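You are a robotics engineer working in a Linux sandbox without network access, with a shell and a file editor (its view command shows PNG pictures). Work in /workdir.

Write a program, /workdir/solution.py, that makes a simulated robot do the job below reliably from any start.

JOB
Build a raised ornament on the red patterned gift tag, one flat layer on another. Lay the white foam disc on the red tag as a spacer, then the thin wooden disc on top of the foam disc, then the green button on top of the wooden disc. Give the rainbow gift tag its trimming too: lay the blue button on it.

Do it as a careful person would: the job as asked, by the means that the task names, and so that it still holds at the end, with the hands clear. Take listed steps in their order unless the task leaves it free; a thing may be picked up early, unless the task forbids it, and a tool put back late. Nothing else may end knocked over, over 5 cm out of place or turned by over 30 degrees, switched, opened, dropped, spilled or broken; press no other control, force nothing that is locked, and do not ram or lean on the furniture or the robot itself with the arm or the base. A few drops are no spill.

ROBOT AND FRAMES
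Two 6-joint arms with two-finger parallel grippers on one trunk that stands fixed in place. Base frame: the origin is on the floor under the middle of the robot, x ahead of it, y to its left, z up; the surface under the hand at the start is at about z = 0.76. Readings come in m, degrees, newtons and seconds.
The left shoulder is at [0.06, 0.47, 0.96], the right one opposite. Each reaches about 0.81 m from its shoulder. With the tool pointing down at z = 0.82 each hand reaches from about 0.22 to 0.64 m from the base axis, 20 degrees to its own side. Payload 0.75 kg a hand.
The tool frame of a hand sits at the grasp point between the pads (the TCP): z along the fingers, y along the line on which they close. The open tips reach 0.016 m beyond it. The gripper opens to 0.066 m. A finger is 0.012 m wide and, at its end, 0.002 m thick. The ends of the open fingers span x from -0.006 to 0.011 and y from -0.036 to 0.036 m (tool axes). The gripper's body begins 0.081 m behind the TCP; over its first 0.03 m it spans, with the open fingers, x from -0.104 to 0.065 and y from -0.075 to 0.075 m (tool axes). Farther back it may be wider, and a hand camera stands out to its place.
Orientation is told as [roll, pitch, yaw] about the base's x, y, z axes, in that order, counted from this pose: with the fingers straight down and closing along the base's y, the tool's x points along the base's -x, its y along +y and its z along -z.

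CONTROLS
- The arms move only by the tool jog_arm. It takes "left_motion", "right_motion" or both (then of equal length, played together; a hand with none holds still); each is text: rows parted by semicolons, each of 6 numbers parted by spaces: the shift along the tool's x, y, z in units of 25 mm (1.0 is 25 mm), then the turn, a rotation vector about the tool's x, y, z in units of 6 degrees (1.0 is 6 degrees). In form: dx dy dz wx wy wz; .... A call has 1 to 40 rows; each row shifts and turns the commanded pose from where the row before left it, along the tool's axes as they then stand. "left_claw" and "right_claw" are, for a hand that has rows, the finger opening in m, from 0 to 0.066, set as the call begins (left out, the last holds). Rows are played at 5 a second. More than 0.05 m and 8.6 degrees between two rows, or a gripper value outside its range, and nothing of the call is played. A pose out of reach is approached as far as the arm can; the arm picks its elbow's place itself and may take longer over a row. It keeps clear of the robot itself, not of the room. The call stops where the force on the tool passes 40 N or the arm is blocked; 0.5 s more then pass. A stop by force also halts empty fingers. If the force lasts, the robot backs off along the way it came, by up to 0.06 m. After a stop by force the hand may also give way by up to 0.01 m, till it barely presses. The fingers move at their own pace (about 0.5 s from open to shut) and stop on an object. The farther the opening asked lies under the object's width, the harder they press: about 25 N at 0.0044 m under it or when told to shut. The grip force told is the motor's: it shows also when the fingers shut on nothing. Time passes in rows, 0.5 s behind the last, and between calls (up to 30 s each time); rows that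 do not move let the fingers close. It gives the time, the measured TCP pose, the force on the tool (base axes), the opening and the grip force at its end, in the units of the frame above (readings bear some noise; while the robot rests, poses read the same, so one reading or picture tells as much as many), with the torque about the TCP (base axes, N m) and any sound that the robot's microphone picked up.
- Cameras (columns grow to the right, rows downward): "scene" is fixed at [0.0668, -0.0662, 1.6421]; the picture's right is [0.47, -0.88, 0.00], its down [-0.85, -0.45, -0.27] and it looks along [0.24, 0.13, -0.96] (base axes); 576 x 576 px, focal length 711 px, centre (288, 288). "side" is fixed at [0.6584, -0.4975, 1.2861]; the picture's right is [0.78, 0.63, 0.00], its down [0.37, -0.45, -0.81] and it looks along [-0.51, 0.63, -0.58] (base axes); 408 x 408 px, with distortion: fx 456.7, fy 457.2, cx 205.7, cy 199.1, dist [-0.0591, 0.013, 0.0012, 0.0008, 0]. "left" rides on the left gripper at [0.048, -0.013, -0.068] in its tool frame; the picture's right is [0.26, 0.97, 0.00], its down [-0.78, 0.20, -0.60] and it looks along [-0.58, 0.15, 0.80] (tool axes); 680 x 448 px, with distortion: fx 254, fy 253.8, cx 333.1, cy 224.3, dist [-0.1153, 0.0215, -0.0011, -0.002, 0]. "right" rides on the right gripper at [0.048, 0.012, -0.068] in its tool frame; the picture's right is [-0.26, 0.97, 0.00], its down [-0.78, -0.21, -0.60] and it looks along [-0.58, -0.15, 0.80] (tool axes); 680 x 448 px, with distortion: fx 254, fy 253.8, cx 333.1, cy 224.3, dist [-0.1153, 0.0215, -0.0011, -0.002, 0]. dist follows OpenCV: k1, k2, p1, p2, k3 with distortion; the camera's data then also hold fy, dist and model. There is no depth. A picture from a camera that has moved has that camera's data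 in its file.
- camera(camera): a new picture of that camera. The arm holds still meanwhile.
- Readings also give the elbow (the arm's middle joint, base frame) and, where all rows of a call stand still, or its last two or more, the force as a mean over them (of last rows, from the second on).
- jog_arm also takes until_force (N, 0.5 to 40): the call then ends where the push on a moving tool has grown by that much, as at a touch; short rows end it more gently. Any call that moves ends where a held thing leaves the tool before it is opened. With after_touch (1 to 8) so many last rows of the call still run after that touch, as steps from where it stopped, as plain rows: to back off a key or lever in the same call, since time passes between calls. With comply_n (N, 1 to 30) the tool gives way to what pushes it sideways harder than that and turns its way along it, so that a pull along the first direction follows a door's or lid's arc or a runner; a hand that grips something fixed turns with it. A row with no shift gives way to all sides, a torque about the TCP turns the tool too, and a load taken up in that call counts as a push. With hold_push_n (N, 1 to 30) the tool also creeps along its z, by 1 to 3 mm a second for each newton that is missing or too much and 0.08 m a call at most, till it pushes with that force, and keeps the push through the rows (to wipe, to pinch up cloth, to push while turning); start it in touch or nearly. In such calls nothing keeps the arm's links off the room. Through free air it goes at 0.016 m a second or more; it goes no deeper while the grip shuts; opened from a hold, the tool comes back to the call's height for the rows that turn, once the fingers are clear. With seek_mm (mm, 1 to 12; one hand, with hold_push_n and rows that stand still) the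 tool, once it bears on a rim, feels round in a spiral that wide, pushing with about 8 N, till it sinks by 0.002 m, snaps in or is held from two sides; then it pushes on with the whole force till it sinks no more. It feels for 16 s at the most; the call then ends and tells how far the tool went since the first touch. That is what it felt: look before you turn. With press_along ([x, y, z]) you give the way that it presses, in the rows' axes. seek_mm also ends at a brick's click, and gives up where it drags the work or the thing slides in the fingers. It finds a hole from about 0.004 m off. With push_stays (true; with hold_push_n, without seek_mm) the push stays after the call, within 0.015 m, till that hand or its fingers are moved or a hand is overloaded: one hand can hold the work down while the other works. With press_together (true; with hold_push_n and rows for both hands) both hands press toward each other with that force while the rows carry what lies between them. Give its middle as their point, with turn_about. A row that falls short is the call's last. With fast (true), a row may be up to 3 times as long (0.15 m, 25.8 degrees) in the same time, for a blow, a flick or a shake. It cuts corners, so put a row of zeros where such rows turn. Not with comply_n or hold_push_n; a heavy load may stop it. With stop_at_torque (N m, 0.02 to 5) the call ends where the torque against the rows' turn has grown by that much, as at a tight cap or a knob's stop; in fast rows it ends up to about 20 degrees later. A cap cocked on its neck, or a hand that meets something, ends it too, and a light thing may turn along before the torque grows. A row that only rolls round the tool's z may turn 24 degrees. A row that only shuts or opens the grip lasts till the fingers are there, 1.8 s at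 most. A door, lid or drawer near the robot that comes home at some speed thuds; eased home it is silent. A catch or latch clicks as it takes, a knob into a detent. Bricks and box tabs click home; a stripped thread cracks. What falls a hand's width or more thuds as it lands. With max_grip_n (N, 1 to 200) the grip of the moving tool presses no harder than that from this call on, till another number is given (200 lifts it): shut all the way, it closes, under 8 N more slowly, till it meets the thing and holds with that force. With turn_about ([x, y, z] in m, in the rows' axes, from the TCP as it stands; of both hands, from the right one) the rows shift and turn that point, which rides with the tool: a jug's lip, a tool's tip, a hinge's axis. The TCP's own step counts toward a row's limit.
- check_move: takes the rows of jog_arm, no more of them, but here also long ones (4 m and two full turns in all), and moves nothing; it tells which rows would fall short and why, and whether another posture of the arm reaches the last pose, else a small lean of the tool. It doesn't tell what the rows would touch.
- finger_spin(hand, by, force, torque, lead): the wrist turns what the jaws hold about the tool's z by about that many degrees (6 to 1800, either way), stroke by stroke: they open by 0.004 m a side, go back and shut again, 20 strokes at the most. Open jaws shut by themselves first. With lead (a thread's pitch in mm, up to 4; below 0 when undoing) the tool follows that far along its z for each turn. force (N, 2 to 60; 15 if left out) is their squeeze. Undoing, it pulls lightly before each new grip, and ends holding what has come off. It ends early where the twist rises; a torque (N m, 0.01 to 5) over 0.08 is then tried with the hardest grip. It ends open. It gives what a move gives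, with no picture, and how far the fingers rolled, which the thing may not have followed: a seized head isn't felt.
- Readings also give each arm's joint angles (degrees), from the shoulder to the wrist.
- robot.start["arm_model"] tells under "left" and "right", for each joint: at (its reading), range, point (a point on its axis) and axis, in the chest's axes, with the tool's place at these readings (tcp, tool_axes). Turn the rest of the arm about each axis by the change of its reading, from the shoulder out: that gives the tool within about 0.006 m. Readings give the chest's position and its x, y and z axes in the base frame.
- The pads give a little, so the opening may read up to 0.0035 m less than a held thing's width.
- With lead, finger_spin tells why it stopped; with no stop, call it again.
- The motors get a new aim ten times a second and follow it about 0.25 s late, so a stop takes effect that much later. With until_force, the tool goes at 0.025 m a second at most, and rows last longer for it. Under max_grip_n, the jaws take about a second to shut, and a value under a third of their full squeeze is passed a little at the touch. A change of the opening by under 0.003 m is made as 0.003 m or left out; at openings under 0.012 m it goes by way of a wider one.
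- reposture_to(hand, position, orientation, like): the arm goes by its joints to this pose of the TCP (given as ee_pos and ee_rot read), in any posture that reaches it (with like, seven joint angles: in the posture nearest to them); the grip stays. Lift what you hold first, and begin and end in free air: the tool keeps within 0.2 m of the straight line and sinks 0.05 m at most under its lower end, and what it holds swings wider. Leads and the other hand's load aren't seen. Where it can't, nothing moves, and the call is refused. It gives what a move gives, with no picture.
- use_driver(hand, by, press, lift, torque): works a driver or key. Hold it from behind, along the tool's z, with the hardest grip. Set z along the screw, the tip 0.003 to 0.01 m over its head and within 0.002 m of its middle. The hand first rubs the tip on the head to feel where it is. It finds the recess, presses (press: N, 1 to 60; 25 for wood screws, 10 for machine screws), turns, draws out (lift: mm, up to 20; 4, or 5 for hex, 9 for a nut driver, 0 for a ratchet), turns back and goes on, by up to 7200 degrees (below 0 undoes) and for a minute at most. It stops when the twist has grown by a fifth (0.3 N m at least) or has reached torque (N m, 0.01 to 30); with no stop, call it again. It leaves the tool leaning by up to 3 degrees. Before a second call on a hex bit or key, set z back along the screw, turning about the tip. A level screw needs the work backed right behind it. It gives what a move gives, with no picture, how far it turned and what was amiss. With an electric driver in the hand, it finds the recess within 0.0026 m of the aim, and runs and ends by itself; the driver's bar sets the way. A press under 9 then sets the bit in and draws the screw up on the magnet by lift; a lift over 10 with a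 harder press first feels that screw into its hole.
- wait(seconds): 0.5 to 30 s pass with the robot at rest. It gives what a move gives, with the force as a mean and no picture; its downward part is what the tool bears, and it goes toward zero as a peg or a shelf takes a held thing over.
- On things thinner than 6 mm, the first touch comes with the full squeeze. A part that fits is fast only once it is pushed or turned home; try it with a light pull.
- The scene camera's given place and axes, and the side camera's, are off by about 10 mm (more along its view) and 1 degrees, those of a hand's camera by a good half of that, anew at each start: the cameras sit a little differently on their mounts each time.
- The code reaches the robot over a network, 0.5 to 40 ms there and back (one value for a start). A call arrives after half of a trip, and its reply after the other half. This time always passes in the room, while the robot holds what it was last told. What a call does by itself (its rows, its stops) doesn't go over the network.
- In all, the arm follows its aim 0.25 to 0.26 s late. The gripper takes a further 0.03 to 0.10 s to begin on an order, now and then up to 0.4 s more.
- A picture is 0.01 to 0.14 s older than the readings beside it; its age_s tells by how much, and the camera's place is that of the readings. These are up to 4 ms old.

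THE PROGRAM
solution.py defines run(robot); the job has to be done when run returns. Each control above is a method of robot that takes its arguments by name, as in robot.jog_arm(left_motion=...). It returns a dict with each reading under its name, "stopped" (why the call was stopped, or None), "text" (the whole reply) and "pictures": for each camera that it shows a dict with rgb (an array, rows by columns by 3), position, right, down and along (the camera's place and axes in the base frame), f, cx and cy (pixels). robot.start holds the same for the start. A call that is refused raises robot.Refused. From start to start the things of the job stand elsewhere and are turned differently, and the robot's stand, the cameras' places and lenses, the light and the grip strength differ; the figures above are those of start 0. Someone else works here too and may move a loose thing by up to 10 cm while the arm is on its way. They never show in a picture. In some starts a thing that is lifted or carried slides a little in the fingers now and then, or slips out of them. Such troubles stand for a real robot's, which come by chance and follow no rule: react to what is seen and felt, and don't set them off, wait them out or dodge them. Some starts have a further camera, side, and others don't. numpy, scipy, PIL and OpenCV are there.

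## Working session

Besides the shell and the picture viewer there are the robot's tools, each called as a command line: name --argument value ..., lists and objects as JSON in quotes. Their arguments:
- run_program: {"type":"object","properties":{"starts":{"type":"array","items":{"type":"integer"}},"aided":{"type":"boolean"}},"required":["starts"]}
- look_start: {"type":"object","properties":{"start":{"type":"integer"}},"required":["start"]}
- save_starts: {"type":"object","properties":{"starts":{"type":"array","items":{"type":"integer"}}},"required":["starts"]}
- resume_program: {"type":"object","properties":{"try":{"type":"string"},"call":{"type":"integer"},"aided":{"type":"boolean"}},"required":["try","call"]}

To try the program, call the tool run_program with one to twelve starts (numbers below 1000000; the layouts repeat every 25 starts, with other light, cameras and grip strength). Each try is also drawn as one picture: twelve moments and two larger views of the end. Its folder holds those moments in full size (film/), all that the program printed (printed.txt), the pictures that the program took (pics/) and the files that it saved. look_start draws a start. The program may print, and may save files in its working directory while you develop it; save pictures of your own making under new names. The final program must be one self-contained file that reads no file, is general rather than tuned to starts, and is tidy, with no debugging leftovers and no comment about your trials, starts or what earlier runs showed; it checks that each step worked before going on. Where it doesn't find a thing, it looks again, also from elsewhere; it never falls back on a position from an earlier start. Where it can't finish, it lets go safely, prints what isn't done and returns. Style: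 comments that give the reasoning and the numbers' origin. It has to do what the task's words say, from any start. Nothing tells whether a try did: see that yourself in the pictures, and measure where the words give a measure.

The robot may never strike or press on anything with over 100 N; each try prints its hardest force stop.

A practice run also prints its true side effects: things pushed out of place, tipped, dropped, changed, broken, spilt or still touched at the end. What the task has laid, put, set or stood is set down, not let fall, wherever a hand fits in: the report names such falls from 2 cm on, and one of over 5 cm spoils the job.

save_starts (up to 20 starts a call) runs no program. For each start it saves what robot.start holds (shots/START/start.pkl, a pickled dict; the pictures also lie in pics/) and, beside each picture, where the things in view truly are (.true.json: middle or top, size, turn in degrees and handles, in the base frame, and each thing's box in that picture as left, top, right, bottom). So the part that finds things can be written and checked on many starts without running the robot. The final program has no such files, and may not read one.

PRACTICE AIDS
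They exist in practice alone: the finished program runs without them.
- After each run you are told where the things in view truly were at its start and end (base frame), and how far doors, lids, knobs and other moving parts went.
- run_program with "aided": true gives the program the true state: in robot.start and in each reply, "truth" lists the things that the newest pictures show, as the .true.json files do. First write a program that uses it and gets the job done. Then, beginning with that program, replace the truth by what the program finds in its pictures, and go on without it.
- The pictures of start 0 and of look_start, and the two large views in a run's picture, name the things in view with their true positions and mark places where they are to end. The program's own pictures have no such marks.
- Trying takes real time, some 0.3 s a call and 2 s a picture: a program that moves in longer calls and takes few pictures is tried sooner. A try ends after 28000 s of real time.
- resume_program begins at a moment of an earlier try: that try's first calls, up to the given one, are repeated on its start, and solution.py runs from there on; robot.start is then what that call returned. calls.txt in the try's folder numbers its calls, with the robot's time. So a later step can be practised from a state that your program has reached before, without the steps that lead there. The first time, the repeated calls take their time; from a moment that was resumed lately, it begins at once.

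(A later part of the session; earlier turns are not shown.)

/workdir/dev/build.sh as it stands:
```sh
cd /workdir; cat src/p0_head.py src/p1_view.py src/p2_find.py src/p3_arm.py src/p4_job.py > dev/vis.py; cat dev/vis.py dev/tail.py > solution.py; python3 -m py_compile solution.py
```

run_program --starts '[41,142,243,344,445,546,647,748,849,950,1051,1152]'

```text
start 41: the program ran to its end; ended at 274 s after 175 calls; force stops 0; side effects: none; picture: runs/019_start41/film.png
truly, at the start (base frame, m): spare dauber foam middle [0.393, -0.097, 0.763], turned 109.0 degrees; red gift tag middle [0.25, 0.02, 0.76], turned -88.0 degrees; wooden disc middle [0.46, 0.055, 0.762], turned 48.0 degrees; green button middle [0.331, -0.094, 0.761], turned -41.0 degrees; blue button middle [0.423, 0.209, 0.761], turned 165.0 degrees; rainbow gift tag middle [0.358, 0.123, 0.761], turned -10.0 degrees; gem picker pen middle [0.561, -0.26, 0.765], turned 83.0 degrees; tweezer leg middle [0.571, -0.313, 0.764], turned to -0.0 degrees (shut 0.0, open 5.0); glue cap middle [0.665, -0.24, 0.77], turned -90.0 degrees; craft mat middle [0.665, 0.0, 0.761], turned -90.0 degrees; gold glitter word middle [0.72, -0.15, 0.763], turned -90.0 degrees; craft glue bottle middle [0.724, -0.03, 0.774], turned -90.0 degrees; white blank tag middle [0.705, 0.268, 0.76], turned -87.0 degrees; gold gem box middle [0.675, -0.375, 0.768], turned -104.0 degrees; triangular gem tray middle [0.735, -0.293, 0.764], turned -78.0 degrees; cream blank tag middle [0.7, 0.342, 0.76], turned -94.0 degrees
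truly, at the end (base frame, m): spare dauber foam middle [0.251, 0.015, 0.764], turned 137.0 degrees; red gift tag middle [0.25, 0.02, 0.76], turned -88.0 degrees; wooden disc middle [0.249, 0.018, 0.769], turned 32.0 degrees; green button middle [0.248, 0.018, 0.773], turned -42.0 degrees; blue button middle [0.355, 0.126, 0.764], turned 150.0 degrees; rainbow gift tag middle [0.358, 0.123, 0.761], turned -10.0 degrees; steel tweezers middle [0.562, -0.318, 0.764], turned 177.0 degrees; tweezer leg middle [0.571, -0.313, 0.764], turned to -0.0 degrees (shut 0.0, open 5.0); gem picker pen middle [0.561, -0.26, 0.765], turned 83.0 degrees; gold gem box lid middle [0.673, -0.375, 0.776], turned to -0.0 degrees (shut 0.0, open 150.0); gold gem box middle [0.675, -0.375, 0.768], turned -104.0 degrees; embossing folder lid middle [0.589, -0.704, 0.798], turned to -0.0 degrees (shut 0.0, open 115.0); press bed middle [0.59, -0.705, 0.791], slid to 0.0 (shut 0.0, open 0.21); cream blank tag middle [0.7, 0.342, 0.76], turned -94.0 degrees; glue cap middle [0.665, -0.24, 0.77], turned -90.0 degrees; silver gem box lid middle [0.743, -0.378, 0.776], turned to -0.0 degrees (shut 0.0, open 150.0)
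truly, parts that move: tweezer leg turns from 0 (shut) to 5 (open) degrees: -0 at the start, -0 to -0 on the way, -0 at the end; embossing folder lid turns from 0 (shut) to 115 (open) degrees: -0 at the start, -0 to -0 on the way, -0 at the end; press bed slides from 0 (shut) to 210 (open) mm: 0 at the start, 0 to 0 on the way, 0 at the end; gold gem box lid turns from 0 (shut) to 150 (open) degrees: -0 at the start, -0 to -0 on the way, -0 at the end; silver gem box lid turns from 0 (shut) to 150 (open) degrees: -0 at the start, -0 to -0 on the way, -0 at the end; hole punch lever turns from 0 (shut) to 21 (open) degrees: -0 at the start, -0 to -0 on the way, -0 at the end

start 142: the program ran to its end; ended at 265 s after 169 calls; force stops 0; side effects: none; picture: runs/019_start142/film.png
truly, at the start (base frame, m): spare dauber foam middle [0.443, -0.056, 0.763], turned -60.0 degrees; red gift tag middle [0.333, -0.112, 0.76], turned -157.0 degrees; wooden disc middle [0.433, -0.17, 0.762], turned -2.0 degrees; green button middle [0.381, -0.207, 0.761], turned -118.0 degrees; blue button middle [0.443, 0.098, 0.761], turned 122.0 degrees; rainbow gift tag middle [0.328, 0.072, 0.761], turned 98.0 degrees; gem picker pen middle [0.612, -0.359, 0.765], turned 83.0 degrees; tweezer leg middle [0.621, -0.413, 0.764], turned to -0.0 degrees (shut 0.0, open 5.0); craft mat middle [0.715, -0.1, 0.761], turned -90.0 degrees; glue cap middle [0.715, -0.34, 0.77], turned -90.0 degrees; craft glue bottle middle [0.774, -0.13, 0.774], turned -90.0 degrees; gold glitter word middle [0.77, -0.25, 0.763], turned -90.0 degrees; green blank tag middle [0.605, 0.362, 0.76], turned -96.0 degrees
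truly, at the end (base frame, m): spare dauber foam middle [0.332, -0.112, 0.764], turned -57.0 degrees; red gift tag middle [0.333, -0.112, 0.76], turned -157.0 degrees; wooden disc middle [0.331, -0.112, 0.769], turned 12.0 degrees; green button middle [0.33, -0.113, 0.773], turned -106.0 degrees; blue button middle [0.329, 0.07, 0.764], turned 110.0 degrees; rainbow gift tag middle [0.328, 0.072, 0.761], turned 98.0 degrees; blue blank tag middle [0.61, 0.438, 0.76], turned -85.0 degrees; green blank tag middle [0.605, 0.362, 0.76], turned -96.0 degrees; steel tweezers middle [0.612, -0.417, 0.764], turned 177.0 degrees; gem picker pen middle [0.612, -0.359, 0.765], turned 83.0 degrees; tweezer leg middle [0.621, -0.413, 0.764], turned to -0.0 degrees (shut 0.0, open 5.0); embossing heat tool middle [0.609, 0.637, 0.787], turned -82.0 degrees; gold gem box lid middle [0.723, -0.475, 0.776], turned to -0.0 degrees (shut 0.0, open 150.0); glue cap middle [0.715, -0.34, 0.77], turned -90.0 degrees; gold gem box middle [0.725, -0.475, 0.768], turned -104.0 degrees; pink ink pad lid middle [0.735, 0.41, 0.774], turned -86.0 degrees
truly, parts that move: tweezer leg turns from 0 (shut) to 5 (open) degrees: -0 at the start, -0 to -0 on the way, -0 at the end; gold gem box lid turns from 0 (shut) to 150 (open) degrees: -0 at the start, -0 to -0 on the way, -0 at the end

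start 243: the program ran to its end; ended at 290 s after 192 calls; force stops 0; side effects: none; picture: runs/019_start243/film.png
truly, at the start (base frame, m): spare dauber foam middle [0.464, -0.089, 0.763], turned -5.0 degrees; red gift tag middle [0.335, -0.14, 0.76], turned -56.0 degrees; wooden disc middle [0.371, -0.036, 0.762], turned -72.0 degrees; green button middle [0.404, -0.046, 0.761], turned -93.0 degrees; blue button middle [0.404, 0.031, 0.761], turned -27.0 degrees; rainbow gift tag middle [0.363, 0.135, 0.761], turned -6.0 degrees; green blank tag middle [0.555, 0.412, 0.76], turned -96.0 degrees; gem picker pen middle [0.562, -0.309, 0.765], turned 83.0 degrees; white blank tag middle [0.705, 0.218, 0.76], turned -87.0 degrees; clear mounting tape middle [0.726, 0.149, 0.765], turned -90.0 degrees; cream blank tag middle [0.7, 0.292, 0.76], turned -94.0 degrees; craft mat middle [0.665, -0.05, 0.761], turned -90.0 degrees; vellum backing middle [0.72, 0.06, 0.762], turned -90.0 degrees; tweezer leg middle [0.571, -0.363, 0.764], turned to -0.0 degrees (shut 0.0, open 5.0); steel tweezers middle [0.562, -0.367, 0.764], turned 177.0 degrees; blue blank tag middle [0.56, 0.488, 0.76], turned -85.0 degrees
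truly, at the end (base frame, m): spare dauber foam middle [0.337, -0.138, 0.764], turned -2.0 degrees; red gift tag middle [0.335, -0.14, 0.76], turned -56.0 degrees; wooden disc middle [0.337, -0.138, 0.769], turned -76.0 degrees; green button middle [0.335, -0.14, 0.773], turned -93.0 degrees; blue button middle [0.362, 0.138, 0.764], turned -24.0 degrees; rainbow gift tag middle [0.363, 0.135, 0.761], turned -6.0 degrees; steel tweezers middle [0.562, -0.367, 0.764], turned 177.0 degrees; tweezer leg middle [0.571, -0.363, 0.764], turned to -0.0 degrees (shut 0.0, open 5.0); gem picker pen middle [0.562, -0.309, 0.765], turned 83.0 degrees; gold gem box lid middle [0.673, -0.425, 0.776], turned to -0.0 degrees (shut 0.0, open 150.0); gold gem box middle [0.675, -0.425, 0.768], turned -104.0 degrees; glue cap middle [0.665, -0.29, 0.77], turned -90.0 degrees; brown blank tag middle [0.708, 0.368, 0.76], turned -88.0 degrees; cream blank tag middle [0.7, 0.292, 0.76], turned -94.0 degrees; triangular gem tray middle [0.735, -0.343, 0.764], turned -78.0 degrees; silver gem box lid middle [0.743, -0.428, 0.776], turned to -0.0 degrees (shut 0.0, open 150.0)
truly, parts that move: tweezer leg turns from 0 (shut) to 5 (open) degrees: -0 at the start, -0 to -0 on the way, -0 at the end; gold gem box lid turns from 0 (shut) to 150 (open) degrees: -0 at the start, -0 to -0 on the way, -0 at the end; silver gem box lid turns from 0 (shut) to 150 (open) degrees: -0 at the start, -0 to -0 on the way, -0 at the end

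start 344: the program ran to its end; ended at 356 s after 228 calls; force stops 0; side effects: none; picture: runs/019_start344/film.png
truly, at the start (base frame, m): spare dauber foam middle [0.442, -0.15, 0.763], turned 23.0 degrees; red gift tag middle [0.318, 0.008, 0.76], turned 5.0 degrees; wooden disc middle [0.441, -0.077, 0.762], turned 33.0 degrees; green button middle [0.497, 0.044, 0.761], turned -82.0 degrees; blue button middle [0.444, 0.056, 0.761], turned -34.0 degrees; rainbow gift tag middle [0.457, 0.197, 0.761], turned 176.0 degrees; gem picker pen middle [0.612, -0.259, 0.765], turned 83.0 degrees; tweezer leg middle [0.621, -0.313, 0.764], turned to -0.0 degrees (shut 0.0, open 5.0); steel tweezers middle [0.612, -0.317, 0.764], turned 177.0 degrees; craft mat middle [0.715, 0.0, 0.761], turned -90.0 degrees; glue cap middle [0.715, -0.24, 0.77], turned -90.0 degrees; green blank tag middle [0.605, 0.462, 0.76], turned -96.0 degrees; white blank tag middle [0.755, 0.268, 0.76], turned -87.0 degrees; vellum backing middle [0.77, 0.11, 0.762], turned -90.0 degrees; clear mounting tape middle [0.776, 0.199, 0.765], turned -90.0 degrees; cream blank tag middle [0.75, 0.342, 0.76], turned -94.0 degrees
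truly, at the end (base frame, m): spare dauber foam middle [0.317, 0.005, 0.764], turned 37.0 degrees; red gift tag middle [0.318, 0.008, 0.76], turned 4.0 degrees; wooden disc middle [0.317, 0.004, 0.769], turned 31.0 degrees; green button middle [0.317, 0.004, 0.773], turned -107.0 degrees; blue button middle [0.457, 0.2, 0.764], turned -20.0 degrees; rainbow gift tag middle [0.457, 0.197, 0.761], turned 176.0 degrees; green blank tag middle [0.605, 0.462, 0.76], turned -96.0 degrees; blue blank tag middle [0.61, 0.538, 0.76], turned -85.0 degrees; steel tweezers middle [0.612, -0.317, 0.764], turned 177.0 degrees; tweezer leg middle [0.621, -0.313, 0.764], turned to -0.0 degrees (shut 0.0, open 5.0); gem picker pen middle [0.612, -0.259, 0.765], turned 83.0 degrees; gold gem box lid middle [0.723, -0.375, 0.776], turned to -0.0 degrees (shut 0.0, open 150.0); gold gem box middle [0.725, -0.375, 0.768], turned -104.0 degrees; embossing folder lid middle [0.639, -0.704, 0.798], turned to -0.0 degrees (shut 0.0, open 115.0); pink ink pad lid middle [0.735, 0.51, 0.774], turned -86.0 degrees; embossing heat tool middle [0.609, 0.737, 0.787], turned -82.0 degrees
truly, parts that move: tweezer leg turns from 0 (shut) to 5 (open) degrees: -0 at the start, -0 to -0 on the way, -0 at the end; gold gem box lid turns from 0 (shut) to 150 (open) degrees: -0 at the start, -0 to -0 on the way, -0 at the end; embossing folder lid turns from 0 (shut) to 115 (open) degrees: -0 at the start, -0 to -0 on the way, -0 at the end; press bed slides from 0 (shut) to 210 (open) mm: 0 at the start, 0 to 0 on the way, 0 at the end
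A move failed: stopped in row 1 (left hand): the held thing left the tool; the commanded pose is now the measured one.

start 445: the program ran to its end; ended at 271 s after 169 calls; force stops 0; side effects: none; picture: runs/019_start445/film.png
truly, at the start (base frame, m): spare dauber foam middle [0.463, 0.048, 0.763], turned -166.0 degrees; red gift tag middle [0.337, -0.095, 0.76], turned -148.0 degrees; wooden disc middle [0.465, 0.158, 0.762], turned 21.0 degrees; green button middle [0.435, -0.108, 0.761], turned -97.0 degrees; blue button middle [0.389, 0.166, 0.761], turned -32.0 degrees; rainbow gift tag middle [0.295, 0.124, 0.761], turned 36.0 degrees; gem picker pen middle [0.561, -0.26, 0.765], turned 83.0 degrees; tweezer leg middle [0.571, -0.313, 0.764], turned to -0.0 degrees (shut 0.0, open 5.0); steel tweezers middle [0.562, -0.318, 0.764], turned 177.0 degrees; glue cap middle [0.665, -0.24, 0.77], turned -90.0 degrees; craft mat middle [0.665, 0.0, 0.761], turned -90.0 degrees; gold glitter word middle [0.72, -0.15, 0.763], turned -90.0 degrees; craft glue bottle middle [0.724, -0.03, 0.774], turned -90.0 degrees; green blank tag middle [0.555, 0.462, 0.76], turned -96.0 degrees; white blank tag middle [0.705, 0.268, 0.76], turned -87.0 degrees; gold gem box lid middle [0.673, -0.375, 0.776], turned to -0.0 degrees (shut 0.0, open 150.0)
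truly, at the end (base frame, m): spare dauber foam middle [0.34, -0.096, 0.764], turned 172.0 degrees; red gift tag middle [0.338, -0.095, 0.76], turned -148.0 degrees; wooden disc middle [0.34, -0.096, 0.769], turned -3.0 degrees; green button middle [0.34, -0.098, 0.773], turned -87.0 degrees; blue button middle [0.296, 0.125, 0.764], turned -43.0 degrees; rainbow gift tag middle [0.295, 0.124, 0.761], turned 36.0 degrees; green blank tag middle [0.555, 0.462, 0.76], turned -96.0 degrees; blue blank tag middle [0.56, 0.538, 0.76], turned -85.0 degrees; steel tweezers middle [0.562, -0.318, 0.764], turned 177.0 degrees; tweezer leg middle [0.571, -0.313, 0.764], turned to -0.0 degrees (shut 0.0, open 5.0); gem picker pen middle [0.561, -0.26, 0.765], turned 83.0 degrees; gold gem box lid middle [0.673, -0.375, 0.776], turned to -0.0 degrees (shut 0.0, open 150.0); gold gem box middle [0.675, -0.375, 0.768], turned -104.0 degrees; embossing folder lid middle [0.589, -0.704, 0.798], turned to -0.0 degrees (shut 0.0, open 115.0); press bed middle [0.59, -0.705, 0.791], slid to 0.0 (shut 0.0, open 0.21); brown blank tag middle [0.708, 0.418, 0.76], turned -88.0 degrees
truly, parts that move: tweezer leg turns from 0 (shut) to 5 (open) degrees: -0 at the start, -0 to -0 on the way, -0 at the end; gold gem box lid turns from 0 (shut) to 150 (open) degrees: -0 at the start, -0 to -0 on the way, -0 at the end; embossing folder lid turns from 0 (shut) to 115 (open) degrees: -0 at the start, -0 to -0 on the way, -0 at the end; press bed slides from 0 (shut) to 210 (open) mm: 0 at the start, 0 to 0 on the way, 0 at the end; silver gem box lid turns from 0 (shut) to 150 (open) degrees: -0 at the start, -0 to -0 on the way, -0 at the end

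start 546: the program ran to its end; ended at 284 s after 181 calls; force stops 0; side effects: none; picture: runs/019_start546/film.png
truly, at the start (base frame, m): spare dauber foam middle [0.426, -0.068, 0.763], turned 80.0 degrees; red gift tag middle [0.298, 0.036, 0.76], turned -133.0 degrees; wooden disc middle [0.429, 0.101, 0.762], turned -80.0 degrees; green button middle [0.463, -0.134, 0.761], turned -106.0 degrees; blue button middle [0.393, 0.243, 0.761], turned 96.0 degrees; rainbow gift tag middle [0.394, 0.178, 0.761], turned 78.0 degrees; gem picker pen middle [0.562, -0.209, 0.765], turned 83.0 degrees; tweezer leg middle [0.571, -0.263, 0.764], turned to -0.0 degrees (shut 0.0, open 5.0); steel tweezers middle [0.562, -0.267, 0.764], turned 177.0 degrees; glue cap middle [0.665, -0.19, 0.77], turned -90.0 degrees; gold glitter word middle [0.72, -0.1, 0.763], turned -90.0 degrees; craft mat middle [0.665, 0.05, 0.761], turned -90.0 degrees; gold gem box lid middle [0.673, -0.325, 0.776], turned to -0.0 degrees (shut 0.0, open 150.0); gold gem box middle [0.675, -0.325, 0.768], turned -104.0 degrees; craft glue bottle middle [0.724, 0.02, 0.774], turned -90.0 degrees; triangular gem tray middle [0.735, -0.243, 0.764], turned -78.0 degrees
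truly, at the end (base frame, m): spare dauber foam middle [0.298, 0.035, 0.764], turned 104.0 degrees; red gift tag middle [0.298, 0.036, 0.76], turned -133.0 degrees; wooden disc middle [0.297, 0.036, 0.769], turned -96.0 degrees; green button middle [0.298, 0.034, 0.773], turned -81.0 degrees; blue button middle [0.394, 0.179, 0.764], turned 89.0 degrees; rainbow gift tag middle [0.394, 0.178, 0.761], turned 79.0 degrees; green blank tag middle [0.555, 0.512, 0.76], turned -96.0 degrees; steel tweezers middle [0.562, -0.267, 0.764], turned 177.0 degrees; tweezer leg middle [0.571, -0.263, 0.764], turned to -0.0 degrees (shut 0.0, open 5.0); gem picker pen middle [0.562, -0.209, 0.765], turned 83.0 degrees; embossing folder lid middle [0.589, -0.654, 0.798], turned to -0.0 degrees (shut 0.0, open 115.0); press bed middle [0.59, -0.655, 0.791], slid to 0.0 (shut 0.0, open 0.21); gold gem box lid middle [0.673, -0.325, 0.776], turned to -0.0 degrees (shut 0.0, open 150.0); gold gem box middle [0.675, -0.325, 0.768], turned -104.0 degrees; cream blank tag middle [0.7, 0.392, 0.76], turned -94.0 degrees; brown blank tag middle [0.708, 0.468, 0.76], turned -88.0 degrees
truly, parts that move: tweezer leg turns from 0 (shut) to 5 (open) degrees: -0 at the start, -0 to -0 on the way, -0 at the end; gold gem box lid turns from 0 (shut) to 150 (open) degrees: -0 at the start, -0 to -0 on the way, -0 at the end; embossing folder lid turns from 0 (shut) to 115 (open) degrees: -0 at the start, -0 to -0 on the way, -0 at the end; press bed slides from 0 (shut) to 210 (open) mm: 0 at the start, 0 to 0 on the way, 0 at the end

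start 647: the program ran to its end; ended at 300 s after 183 calls; force stops 0; side effects: none; picture: runs/019_start647/film.png
truly, at the start (base frame, m): spare dauber foam middle [0.447, -0.126, 0.763], turned -134.0 degrees; red gift tag middle [0.416, -0.043, 0.76], turned -103.0 degrees; wooden disc middle [0.503, 0.049, 0.762], turned -79.0 degrees; green button middle [0.5, -0.073, 0.761], turned -103.0 degrees; blue button middle [0.497, 0.195, 0.761], turned 171.0 degrees; rainbow gift tag middle [0.312, 0.126, 0.761], turned 75.0 degrees; green blank tag middle [0.605, 0.462, 0.76], turned -96.0 degrees; white blank tag middle [0.755, 0.268, 0.76], turned -87.0 degrees; cream blank tag middle [0.75, 0.342, 0.76], turned -94.0 degrees; blue blank tag middle [0.61, 0.538, 0.76], turned -85.0 degrees; clear mounting tape middle [0.776, 0.199, 0.765], turned -90.0 degrees; brown blank tag middle [0.758, 0.418, 0.76], turned -88.0 degrees; gem picker pen middle [0.611, -0.26, 0.765], turned 83.0 degrees; pink ink pad lid middle [0.735, 0.51, 0.774], turned -86.0 degrees; vellum backing middle [0.77, 0.11, 0.762], turned -90.0 degrees; pink ink pad middle [0.735, 0.51, 0.767], turned -86.0 degrees
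truly, at the end (base frame, m): spare dauber foam middle [0.419, -0.041, 0.764], turned -122.0 degrees; red gift tag middle [0.415, -0.04, 0.76], turned -103.0 degrees; wooden disc middle [0.418, -0.04, 0.769], turned -94.0 degrees; green button middle [0.42, -0.04, 0.773], turned -81.0 degrees; blue button middle [0.312, 0.124, 0.764], turned 147.0 degrees; rainbow gift tag middle [0.313, 0.126, 0.761], turned 75.0 degrees; steel tweezers middle [0.612, -0.318, 0.764], turned 177.0 degrees; tweezer leg middle [0.621, -0.313, 0.764], turned to -0.0 degrees (shut 0.0, open 5.0); gem picker pen middle [0.611, -0.26, 0.765], turned 83.0 degrees; gold gem box lid middle [0.723, -0.375, 0.776], turned to -0.0 degrees (shut 0.0, open 150.0); gold gem box middle [0.725, -0.375, 0.768], turned -104.0 degrees; embossing folder lid middle [0.639, -0.704, 0.798], turned to -0.0 degrees (shut 0.0, open 115.0); press bed middle [0.64, -0.705, 0.791], slid to 0.0 (shut 0.0, open 0.21); glue cap middle [0.715, -0.24, 0.77], turned -90.0 degrees
truly, parts that move: tweezer leg turns from 0 (shut) to 5 (open) degrees: -0 at the start, -0 to -0 on the way, -0 at the end; gold gem box lid turns from 0 (shut) to 150 (open) degrees: -0 at the start, -0 to -0 on the way, -0 at the end; embossing folder lid turns from 0 (shut) to 115 (open) degrees: -0 at the start, -0 to -0 on the way, -0 at the end; press bed slides from 0 (shut) to 210 (open) mm: 0 at the start, 0 to 0 on the way, 0 at the end
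A move failed: stopped in row 10 (left hand): the held thing left the tool; the commanded pose is now the measured one.

start 748: the program ran to its end; ended at 294 s after 181 calls; force stops 0; side effects: none; picture: runs/019_start748/film.png
truly, at the start (base frame, m): spare dauber foam middle [0.501, -0.118, 0.763], turned 6.0 degrees; red gift tag middle [0.369, -0.123, 0.76], turned -73.0 degrees; wooden disc middle [0.417, -0.033, 0.762], turned -138.0 degrees; green button middle [0.482, -0.214, 0.761], turned -97.0 degrees; blue button middle [0.396, 0.116, 0.761], turned -81.0 degrees; rainbow gift tag middle [0.45, 0.235, 0.761], turned -30.0 degrees; gem picker pen middle [0.612, -0.259, 0.765], turned 83.0 degrees; tweezer leg middle [0.621, -0.313, 0.764], turned to -0.0 degrees (shut 0.0, open 5.0); steel tweezers middle [0.612, -0.317, 0.764], turned 177.0 degrees; craft mat middle [0.715, 0.0, 0.761], turned -90.0 degrees; vellum backing middle [0.77, 0.11, 0.762], turned -90.0 degrees; glue cap middle [0.715, -0.24, 0.77], turned -90.0 degrees; white blank tag middle [0.755, 0.268, 0.76], turned -87.0 degrees; clear mounting tape middle [0.776, 0.199, 0.765], turned -90.0 degrees; craft glue bottle middle [0.774, -0.03, 0.774], turned -90.0 degrees; green blank tag middle [0.605, 0.462, 0.76], turned -96.0 degrees
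truly, at the end (base frame, m): spare dauber foam middle [0.37, -0.121, 0.764], turned 11.0 degrees; red gift tag middle [0.37, -0.122, 0.76], turned -73.0 degrees; wooden disc middle [0.369, -0.122, 0.769], turned -141.0 degrees; green button middle [0.368, -0.122, 0.773], turned -86.0 degrees; blue button middle [0.448, 0.235, 0.764], turned -86.0 degrees; rainbow gift tag middle [0.449, 0.235, 0.761], turned -30.0 degrees; green blank tag middle [0.605, 0.462, 0.76], turned -96.0 degrees; steel tweezers middle [0.612, -0.317, 0.764], turned 177.0 degrees; tweezer leg middle [0.621, -0.313, 0.764], turned to -0.0 degrees (shut 0.0, open 5.0); gem picker pen middle [0.612, -0.259, 0.765], turned 83.0 degrees; gold gem box lid middle [0.723, -0.375, 0.776], turned to -0.0 degrees (shut 0.0, open 150.0); gold gem box middle [0.725, -0.375, 0.768], turned -104.0 degrees; embossing folder lid middle [0.639, -0.704, 0.798], turned to -0.0 degrees (shut 0.0, open 115.0); pink ink pad lid middle [0.735, 0.51, 0.774], turned -86.0 degrees; press bed middle [0.64, -0.705, 0.791], slid to 0.0 (shut 0.0, open 0.21); pink ink pad middle [0.735, 0.51, 0.767], turned -86.0 degrees
truly, parts that move: tweezer leg turns from 0 (shut) to 5 (open) degrees: -0 at the start, -0 to -0 on the way, -0 at the end; gold gem box lid turns from 0 (shut) to 150 (open) degrees: -0 at the start, -0 to -0 on the way, -0 at the end; embossing folder lid turns from 0 (shut) to 115 (open) degrees: -0 at the start, -0 to -0 on the way, -0 at the end; press bed slides from 0 (shut) to 210 (open) mm: 0 at the start, 0 to 0 on the way, 0 at the end
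A move failed: stopped in row 5 (right hand): the held thing left the tool; the commanded pose is now the measured one.

start 849: the program ran to its end; ended at 257 s after 161 calls; force stops 0; side effects: none; picture: runs/019_start849/film.png
truly, at the start (base frame, m): spare dauber foam middle [0.451, -0.097, 0.763], turned -131.0 degrees; red gift tag middle [0.314, -0.071, 0.76], turned 89.0 degrees; wooden disc middle [0.423, -0.037, 0.762], turned 14.0 degrees; green button middle [0.39, -0.071, 0.761], turned 7.0 degrees; blue button middle [0.459, 0.192, 0.761], turned -101.0 degrees; rainbow gift tag middle [0.346, 0.198, 0.761], turned -121.0 degrees; gem picker pen middle [0.562, -0.209, 0.765], turned 83.0 degrees; tweezer leg middle [0.571, -0.263, 0.764], turned to -0.0 degrees (shut 0.0, open 5.0); steel tweezers middle [0.562, -0.267, 0.764], turned 177.0 degrees; glue cap middle [0.665, -0.19, 0.77], turned -90.0 degrees; green blank tag middle [0.555, 0.512, 0.76], turned -96.0 degrees; white blank tag middle [0.705, 0.318, 0.76], turned -87.0 degrees; clear mounting tape middle [0.726, 0.249, 0.765], turned -90.0 degrees; cream blank tag middle [0.7, 0.392, 0.76], turned -94.0 degrees; vellum backing middle [0.72, 0.16, 0.762], turned -90.0 degrees; craft mat middle [0.665, 0.05, 0.761], turned -90.0 degrees
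truly, at the end (base frame, m): spare dauber foam middle [0.316, -0.073, 0.764], turned -115.0 degrees; red gift tag middle [0.314, -0.071, 0.76], turned 89.0 degrees; wooden disc middle [0.316, -0.075, 0.769], turned 21.0 degrees; green button middle [0.316, -0.076, 0.773], turned 68.0 degrees; blue button middle [0.347, 0.199, 0.764], turned -110.0 degrees; rainbow gift tag middle [0.346, 0.198, 0.761], turned -121.0 degrees; steel tweezers middle [0.562, -0.267, 0.764], turned 177.0 degrees; tweezer leg middle [0.571, -0.263, 0.764], turned to -0.0 degrees (shut 0.0, open 5.0); embossing folder lid middle [0.589, -0.654, 0.798], turned to -0.0 degrees (shut 0.0, open 115.0); gem picker pen middle [0.562, -0.209, 0.765], turned 83.0 degrees; press bed middle [0.59, -0.655, 0.791], slid to 0.0 (shut 0.0, open 0.21); gold gem box lid middle [0.673, -0.325, 0.776], turned to -0.0 degrees (shut 0.0, open 150.0); gold gem box middle [0.675, -0.325, 0.768], turned -104.0 degrees; cream blank tag middle [0.7, 0.392, 0.76], turned -94.0 degrees; brown blank tag middle [0.708, 0.468, 0.76], turned -88.0 degrees; white blank tag middle [0.705, 0.318, 0.76], turned -87.0 degrees
truly, parts that move: tweezer leg turns from 0 (shut) to 5 (open) degrees: -0 at the start, -0 to -0 on the way, -0 at the end; gold gem box lid turns from 0 (shut) to 150 (open) degrees: -0 at the start, -0 to -0 on the way, -0 at the end; embossing folder lid turns from 0 (shut) to 115 (open) degrees: -0 at the start, -0 to -0 on the way, -0 at the end; press bed slides from 0 (shut) to 210 (open) mm: 0 at the start, 0 to 0 on the way, 0 at the end; silver gem box lid turns from 0 (shut) to 150 (open) degrees: -0 at the start, -0 to -0 on the way, -0 at the end

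start 950: the program ran to its end; ended at 609 s after 278 calls; force stops 0; side effects: none; picture: runs/019_start950/film.png
truly, at the start (base frame, m): spare dauber foam middle [0.439, 0.065, 0.763], turned 106.0 degrees; red gift tag middle [0.298, -0.08, 0.76], turned -168.0 degrees; wooden disc middle [0.374, 0.045, 0.762], turned 102.0 degrees; green button middle [0.443, -0.172, 0.761], turned 140.0 degrees; blue button middle [0.458, 0.105, 0.761], turned 61.0 degrees; rainbow gift tag middle [0.324, 0.184, 0.761], turned -41.0 degrees; green blank tag middle [0.555, 0.462, 0.76], turned -96.0 degrees; cream blank tag middle [0.7, 0.342, 0.76], turned -94.0 degrees; white blank tag middle [0.705, 0.268, 0.76], turned -87.0 degrees; blue blank tag middle [0.56, 0.538, 0.76], turned -85.0 degrees; brown blank tag middle [0.708, 0.418, 0.76], turned -88.0 degrees; clear mounting tape middle [0.726, 0.199, 0.765], turned -90.0 degrees; pink ink pad lid middle [0.685, 0.51, 0.774], turned -86.0 degrees; pink ink pad middle [0.685, 0.51, 0.767], turned -86.0 degrees; gem picker pen middle [0.561, -0.26, 0.765], turned 83.0 degrees; vellum backing middle [0.72, 0.11, 0.762], turned -90.0 degrees
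truly, at the end (base frame, m): spare dauber foam middle [0.301, -0.082, 0.764], turned 90.0 degrees; red gift tag middle [0.298, -0.081, 0.76], turned -168.0 degrees; wooden disc middle [0.303, -0.081, 0.769], turned 88.0 degrees; green button middle [0.443, -0.172, 0.761], turned 140.0 degrees; blue button middle [0.458, 0.105, 0.761], turned 61.0 degrees; rainbow gift tag middle [0.324, 0.184, 0.761], turned -41.0 degrees; green blank tag middle [0.555, 0.462, 0.76], turned -96.0 degrees; blue blank tag middle [0.56, 0.538, 0.76], turned -85.0 degrees; steel tweezers middle [0.562, -0.318, 0.764], turned 177.0 degrees; tweezer leg middle [0.571, -0.313, 0.764], turned to -0.0 degrees (shut 0.0, open 5.0); gem picker pen middle [0.561, -0.26, 0.765], turned 83.0 degrees; gold gem box lid middle [0.673, -0.375, 0.776], turned to -0.0 degrees (shut 0.0, open 150.0); gold gem box middle [0.675, -0.375, 0.768], turned -104.0 degrees; pink ink pad middle [0.685, 0.51, 0.767], turned -86.0 degrees; embossing folder lid middle [0.589, -0.704, 0.798], turned to -0.0 degrees (shut 0.0, open 115.0); press bed middle [0.59, -0.705, 0.791], slid to 0.0 (shut 0.0, open 0.21)
truly, parts that move: tweezer leg turns from 0 (shut) to 5 (open) degrees: -0 at the start, -0 to -0 on the way, -0 at the end; heat tool switch slides from 0 (shut) to 10 (open) mm: -0 at the start, -0 to -0 on the way, -0 at the end; gold gem box lid turns from 0 (shut) to 150 (open) degrees: -0 at the start, -0 to -0 on the way, -0 at the end; embossing folder lid turns from 0 (shut) to 115 (open) degrees: -0 at the start, -0 to -0 on the way, -0 at the end; press bed slides from 0 (shut) to 210 (open) mm: 0 at the start, 0 to 0 on the way, 0 at the end; silver gem box lid turns from 0 (shut) to 150 (open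) degrees: -0 at the start, -0 to -0 on the way, -0 at the end; star punch lever turns from 0 (shut) to 21 (open) degrees: -0 at the start, -0 to -0 on the way, -0 at the end
A move failed: the white foam disc isn't where it was seen.
A move failed: the white foam disc isn't where it was seen.
A move failed: the white foam disc isn't where it was seen.
A move failed: the white foam disc isn't where it was seen.
A move failed: the white foam disc isn't where it was seen.
A move failed: the white foam disc isn't where it was seen.
A move failed: the white foam disc isn't where it was seen.
A move failed: the white foam disc isn't where it was seen.
A move failed: the white foam disc isn't where it was seen.
A move failed: the white foam disc isn't where it was seen.
A move failed: the white foam disc isn't where it was seen.
A move failed: the white foam disc isn't where it was seen.
Not done: the white foam disc doesn't lie on the red gift tag.
Not done: the wooden disc doesn't lie on the white foam disc.
Not done: the green button doesn't lie on the wooden disc.
Not done: the blue button doesn't lie on the rainbow gift tag.

start 1051: the program ran to its end; ended at 270 s after 168 calls; force stops 0; side effects: none; picture: runs/019_start1051/film.png
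truly, at the start (base frame, m): spare dauber foam middle [0.347, -0.129, 0.763], turned 45.0 degrees; red gift tag middle [0.388, -0.039, 0.76], turned -75.0 degrees; wooden disc middle [0.454, 0.029, 0.762], turned -105.0 degrees; green button middle [0.374, -0.167, 0.761], turned -53.0 degrees; blue button middle [0.408, 0.135, 0.761], turned 120.0 degrees; rainbow gift tag middle [0.307, 0.16, 0.761], turned -170.0 degrees; gem picker pen middle [0.561, -0.31, 0.765], turned 83.0 degrees; tweezer leg middle [0.571, -0.363, 0.764], turned to -0.0 degrees (shut 0.0, open 5.0); steel tweezers middle [0.562, -0.368, 0.764], turned 177.0 degrees; white blank tag middle [0.705, 0.218, 0.76], turned -87.0 degrees; glue cap middle [0.665, -0.29, 0.77], turned -90.0 degrees; green blank tag middle [0.555, 0.412, 0.76], turned -96.0 degrees; clear mounting tape middle [0.726, 0.149, 0.765], turned -90.0 degrees; craft mat middle [0.665, -0.05, 0.761], turned -90.0 degrees; vellum backing middle [0.72, 0.06, 0.762], turned -90.0 degrees; cream blank tag middle [0.7, 0.292, 0.76], turned -94.0 degrees
truly, at the end (base frame, m): spare dauber foam middle [0.392, -0.035, 0.764], turned 48.0 degrees; red gift tag middle [0.388, -0.039, 0.76], turned -75.0 degrees; wooden disc middle [0.392, -0.035, 0.769], turned -120.0 degrees; green button middle [0.391, -0.037, 0.773], turned -45.0 degrees; blue button middle [0.309, 0.16, 0.764], turned 113.0 degrees; rainbow gift tag middle [0.307, 0.16, 0.761], turned -170.0 degrees; steel tweezers middle [0.562, -0.368, 0.764], turned 177.0 degrees; tweezer leg middle [0.571, -0.363, 0.764], turned to -0.0 degrees (shut 0.0, open 5.0); gem picker pen middle [0.561, -0.31, 0.765], turned 83.0 degrees; gold gem box lid middle [0.673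, -0.425, 0.776], turned to -0.0 degrees (shut 0.0, open 150.0); gold gem box middle [0.675, -0.425, 0.768], turned -104.0 degrees; glue cap middle [0.665, -0.29, 0.77], turned -90.0 degrees; brown blank tag middle [0.708, 0.368, 0.76], turned -88.0 degrees; cream blank tag middle [0.7, 0.292, 0.76], turned -94.0 degrees; triangular gem tray middle [0.735, -0.343, 0.764], turned -78.0 degrees; silver gem box lid middle [0.743, -0.428, 0.776], turned to -0.0 degrees (shut 0.0, open 150.0)
truly, parts that move: tweezer leg turns from 0 (shut) to 5 (open) degrees: -0 at the start, -0 to -0 on the way, -0 at the end; heat tool switch slides from 0 (shut) to 10 (open) mm: -0 at the start, -0 to -0 on the way, -0 at the end; gold gem box lid turns from 0 (shut) to 150 (open) degrees: -0 at the start, -0 to -0 on the way, -0 at the end; silver gem box lid turns from 0 (shut) to 150 (open) degrees: -0 at the start, -0 to -0 on the way, -0 at the end

start 1152: the program ran to its end; ended at 441 s after 266 calls; force stops 0; side effects: none; picture: runs/019_start1152/film.png
truly, at the start (base frame, m): spare dauber foam middle [0.415, -0.086, 0.763], turned -138.0 degrees; red gift tag middle [0.383, 0.026, 0.76], turned 15.0 degrees; wooden disc middle [0.504, 0.07, 0.762], turned -114.0 degrees; green button middle [0.466, -0.135, 0.761], turned -114.0 degrees; blue button middle [0.488, 0.133, 0.761], turned 62.0 degrees; rainbow gift tag middle [0.333, 0.198, 0.761], turned 127.0 degrees; green blank tag middle [0.605, 0.462, 0.76], turned -96.0 degrees; white blank tag middle [0.755, 0.268, 0.76], turned -87.0 degrees; cream blank tag middle [0.75, 0.342, 0.76], turned -94.0 degrees; blue blank tag middle [0.61, 0.538, 0.76], turned -85.0 degrees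; clear mounting tape middle [0.776, 0.199, 0.765], turned -90.0 degrees; gem picker pen middle [0.611, -0.26, 0.765], turned 83.0 degrees; brown blank tag middle [0.758, 0.418, 0.76], turned -88.0 degrees; craft mat middle [0.715, 0.0, 0.761], turned -90.0 degrees; tweezer leg middle [0.621, -0.313, 0.764], turned to -0.0 degrees (shut 0.0, open 5.0); steel tweezers middle [0.612, -0.318, 0.764], turned 177.0 degrees
truly, at the end (base frame, m): spare dauber foam middle [0.381, 0.022, 0.764], turned -138.0 degrees; red gift tag middle [0.383, 0.026, 0.76], turned 15.0 degrees; wooden disc middle [0.382, 0.021, 0.769], turned -136.0 degrees; green button middle [0.382, 0.02, 0.773], turned -97.0 degrees; blue button middle [0.328, 0.148, 0.764], turned 52.0 degrees; rainbow gift tag middle [0.329, 0.147, 0.761], turned 117.0 degrees; green blank tag middle [0.605, 0.462, 0.76], turned -96.0 degrees; blue blank tag middle [0.61, 0.538, 0.76], turned -85.0 degrees; steel tweezers middle [0.612, -0.318, 0.764], turned 177.0 degrees; tweezer leg middle [0.621, -0.313, 0.764], turned to -0.0 degrees (shut 0.0, open 5.0); gem picker pen middle [0.611, -0.26, 0.765], turned 83.0 degrees; gold gem box lid middle [0.723, -0.375, 0.776], turned to -0.0 degrees (shut 0.0, open 150.0); gold gem box middle [0.725, -0.375, 0.768], turned -104.0 degrees; embossing folder lid middle [0.639, -0.704, 0.798], turned to -0.0 degrees (shut 0.0, open 115.0); press bed middle [0.64, -0.705, 0.791], slid to 0.0 (shut 0.0, open 0.21); pink ink pad lid middle [0.735, 0.51, 0.774], turned -86.0 degrees
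truly, parts that move: tweezer leg turns from 0 (shut) to 5 (open) degrees: -0 at the start, -0 to -0 on the way, -0 at the end; gold gem box lid turns from 0 (shut) to 150 (open) degrees: -0 at the start, -0 to -0 on the way, -0 at the end; embossing folder lid turns from 0 (shut) to 115 (open) degrees: -0 at the start, -0 to -0 on the way, -0 at the end; press bed slides from 0 (shut) to 210 (open) mm: 0 at the start, 0 to 0 on the way, 0 at the end
A move failed: the white foam disc isn't where it was seen.
A move failed: the white foam disc isn't where it was seen.
A move failed: stopped in row 1 (left hand): the held thing left the tool; the commanded pose is now the measured one.
```

View /workdir/runs/019_start950/film.png

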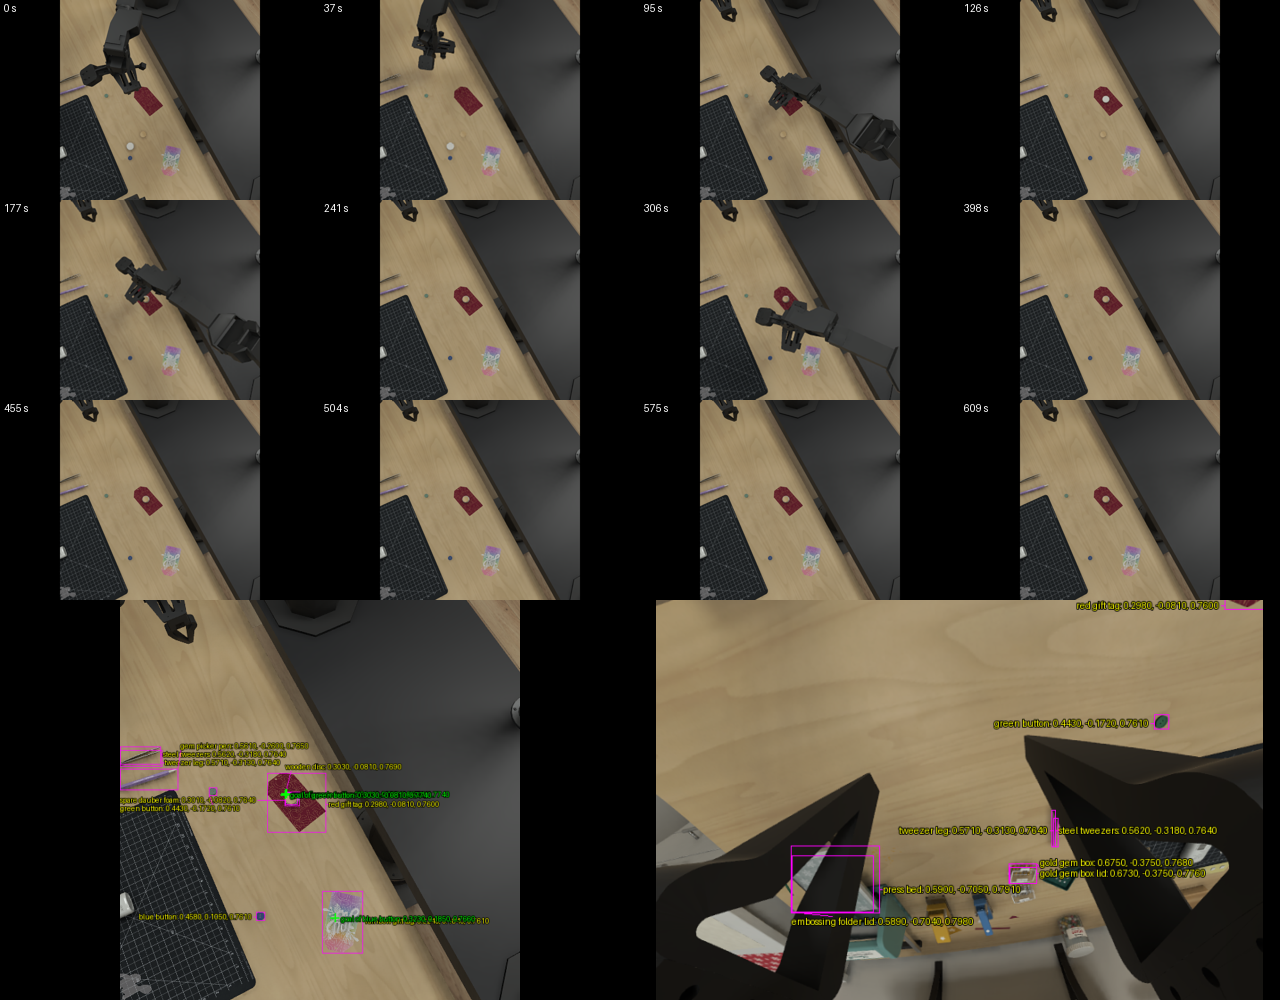

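```bash
cd /workdir; sh dev/build.sh; ls runs/019_start950/pics | grep png | tr '\n' ' '
```

```text
000_left.png 000_right.png 000_scene.png 000_side.png 004_scene.png 006_left.png 009_left.png 011_left.png 017_right.png 019_right.png 021_right.png 025_scene.png 029_left.png 035_left.png 038_left.png 055_left.png 056_scene.png 079_left.png 085_scene.png 089_left.png 094_left.png 110_left.png 120_left.png 124_left.png 129_scene.png 131_left.png 134_left.png 136_left.png 139_scene.png 142_right.png 146_scene.png 148_left.png 150_left.png 153_left.png 155_scene.png 158_right.png 162_scene.png 164_left.png 166_left.png 169_left.png 171_scene.png 174_right.png 177_scene.png 179_left.png 181_left.png 184_left.png 186_scene.png 189_right.png 192_scene.png 194_left.png 196_left.png 198_left.png 201_scene.png 204_right.png 208_scene.png 210_left.png 212_left.png 214_left.png 217_scene.png 220_right.png 223_scene.png 225_left.png 227_left.png 229_left.png 231_scene.png 234_right.png 238_scene.png 240_left.png 242_left.png 244_left.png 246_scene.png 249_right.png 252_scene.png 254_left.png 256_left.png 258_left.png 260_scene.png 263_right.png 266_scene.png 268_left.png 270_left.png 272_left.png 274_scene.png 277_right.png 280_scene.png 282_left.png 284_left.png 286_left.png 288_scene.png 291_right.png 295_scene.png 297_left.png 299_left.png 301_left.png 303_scene.png 306_right.png 309_scene.png 
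```

run_program --starts '[950,1152]' --aided true

```text
start 950: the program ran to its end; ended at 275 s after 177 calls; force stops 0; side effects: none; picture: runs/020_start950/film.png
truly, at the start (base frame, m): spare dauber foam middle [0.439, 0.065, 0.763], turned 106.0 degrees; red gift tag middle [0.298, -0.08, 0.76], turned -168.0 degrees; wooden disc middle [0.374, 0.045, 0.762], turned 102.0 degrees; green button middle [0.443, -0.172, 0.761], turned 140.0 degrees; blue button middle [0.458, 0.105, 0.761], turned 61.0 degrees; rainbow gift tag middle [0.324, 0.184, 0.761], turned -41.0 degrees; green blank tag middle [0.555, 0.462, 0.76], turned -96.0 degrees; cream blank tag middle [0.7, 0.342, 0.76], turned -94.0 degrees; white blank tag middle [0.705, 0.268, 0.76], turned -87.0 degrees; blue blank tag middle [0.56, 0.538, 0.76], turned -85.0 degrees; brown blank tag middle [0.708, 0.418, 0.76], turned -88.0 degrees; clear mounting tape middle [0.726, 0.199, 0.765], turned -90.0 degrees; pink ink pad lid middle [0.685, 0.51, 0.774], turned -86.0 degrees; pink ink pad middle [0.685, 0.51, 0.767], turned -86.0 degrees; gem picker pen middle [0.561, -0.26, 0.765], turned 83.0 degrees; vellum backing middle [0.72, 0.11, 0.762], turned -90.0 degrees
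truly, at the end (base frame, m): spare dauber foam middle [0.3, -0.084, 0.764], turned 90.0 degrees; red gift tag middle [0.298, -0.08, 0.76], turned -168.0 degrees; wooden disc middle [0.3, -0.085, 0.769], turned 102.0 degrees; green button middle [0.3, -0.087, 0.773], turned 161.0 degrees; blue button middle [0.325, 0.185, 0.764], turned 56.0 degrees; rainbow gift tag middle [0.324, 0.185, 0.761], turned -40.0 degrees; green blank tag middle [0.555, 0.462, 0.76], turned -96.0 degrees; blue blank tag middle [0.56, 0.538, 0.76], turned -85.0 degrees; steel tweezers middle [0.562, -0.318, 0.764], turned 177.0 degrees; tweezer leg middle [0.571, -0.313, 0.764], turned to -0.0 degrees (shut 0.0, open 5.0); gem picker pen middle [0.561, -0.26, 0.765], turned 83.0 degrees; gold gem box lid middle [0.673, -0.375, 0.776], turned to -0.0 degrees (shut 0.0, open 150.0); gold gem box middle [0.675, -0.375, 0.768], turned -104.0 degrees; embossing folder lid middle [0.589, -0.704, 0.798], turned to -0.0 degrees (shut 0.0, open 115.0); press bed middle [0.59, -0.705, 0.791], slid to 0.0 (shut 0.0, open 0.21); brown blank tag middle [0.708, 0.418, 0.76], turned -88.0 degrees
truly, parts that move: tweezer leg turns from 0 (shut) to 5 (open) degrees: -0 at the start, -0 to -0 on the way, -0 at the end; heat tool switch slides from 0 (shut) to 10 (open) mm: -0 at the start, -0 to -0 on the way, -0 at the end; gold gem box lid turns from 0 (shut) to 150 (open) degrees: -0 at the start, -0 to -0 on the way, -0 at the end; embossing folder lid turns from 0 (shut) to 115 (open) degrees: -0 at the start, -0 to -0 on the way, -0 at the end; press bed slides from 0 (shut) to 210 (open) mm: 0 at the start, 0 to 0 on the way, 0 at the end; silver gem box lid turns from 0 (shut) to 150 (open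) degrees: -0 at the start, -0 to -0 on the way, -0 at the end
cpu 41 s

start 1152: the program ran to its end; ended at 283 s after 191 calls; force stops 0; side effects: none; picture: runs/020_start1152/film.png
truly, at the start (base frame, m): spare dauber foam middle [0.415, -0.086, 0.763], turned -138.0 degrees; red gift tag middle [0.383, 0.026, 0.76], turned 15.0 degrees; wooden disc middle [0.504, 0.07, 0.762], turned -114.0 degrees; green button middle [0.466, -0.135, 0.761], turned -114.0 degrees; blue button middle [0.488, 0.133, 0.761], turned 62.0 degrees; rainbow gift tag middle [0.333, 0.198, 0.761], turned 127.0 degrees; green blank tag middle [0.605, 0.462, 0.76], turned -96.0 degrees; white blank tag middle [0.755, 0.268, 0.76], turned -87.0 degrees; cream blank tag middle [0.75, 0.342, 0.76], turned -94.0 degrees; blue blank tag middle [0.61, 0.538, 0.76], turned -85.0 degrees; clear mounting tape middle [0.776, 0.199, 0.765], turned -90.0 degrees; gem picker pen middle [0.611, -0.26, 0.765], turned 83.0 degrees; brown blank tag middle [0.758, 0.418, 0.76], turned -88.0 degrees; craft mat middle [0.715, 0.0, 0.761], turned -90.0 degrees; tweezer leg middle [0.621, -0.313, 0.764], turned to -0.0 degrees (shut 0.0, open 5.0); steel tweezers middle [0.612, -0.318, 0.764], turned 177.0 degrees
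truly, at the end (base frame, m): spare dauber foam middle [0.384, 0.026, 0.764], turned -130.0 degrees; red gift tag middle [0.384, 0.026, 0.76], turned 15.0 degrees; wooden disc middle [0.384, 0.027, 0.769], turned -125.0 degrees; green button middle [0.384, 0.027, 0.773], turned -98.0 degrees; blue button middle [0.331, 0.2, 0.764], turned 58.0 degrees; rainbow gift tag middle [0.333, 0.198, 0.761], turned 127.0 degrees; green blank tag middle [0.605, 0.462, 0.76], turned -96.0 degrees; blue blank tag middle [0.61, 0.538, 0.76], turned -85.0 degrees; steel tweezers middle [0.612, -0.318, 0.764], turned 177.0 degrees; tweezer leg middle [0.621, -0.313, 0.764], turned to -0.0 degrees (shut 0.0, open 5.0); gem picker pen middle [0.611, -0.26, 0.765], turned 83.0 degrees; gold gem box lid middle [0.723, -0.375, 0.776], turned to -0.0 degrees (shut 0.0, open 150.0); gold gem box middle [0.725, -0.375, 0.768], turned -104.0 degrees; embossing folder lid middle [0.639, -0.704, 0.798], turned to -0.0 degrees (shut 0.0, open 115.0); press bed middle [0.64, -0.705, 0.791], slid to 0.0 (shut 0.0, open 0.21); pink ink pad lid middle [0.735, 0.51, 0.774], turned -86.0 degrees
truly, parts that move: tweezer leg turns from 0 (shut) to 5 (open) degrees: -0 at the start, -0 to -0 on the way, -0 at the end; gold gem box lid turns from 0 (shut) to 150 (open) degrees: -0 at the start, -0 to -0 on the way, -0 at the end; embossing folder lid turns from 0 (shut) to 115 (open) degrees: -0 at the start, -0 to -0 on the way, -0 at the end; press bed slides from 0 (shut) to 210 (open) mm: 0 at the start, 0 to 0 on the way, 0 at the end
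cpu 42 s
```

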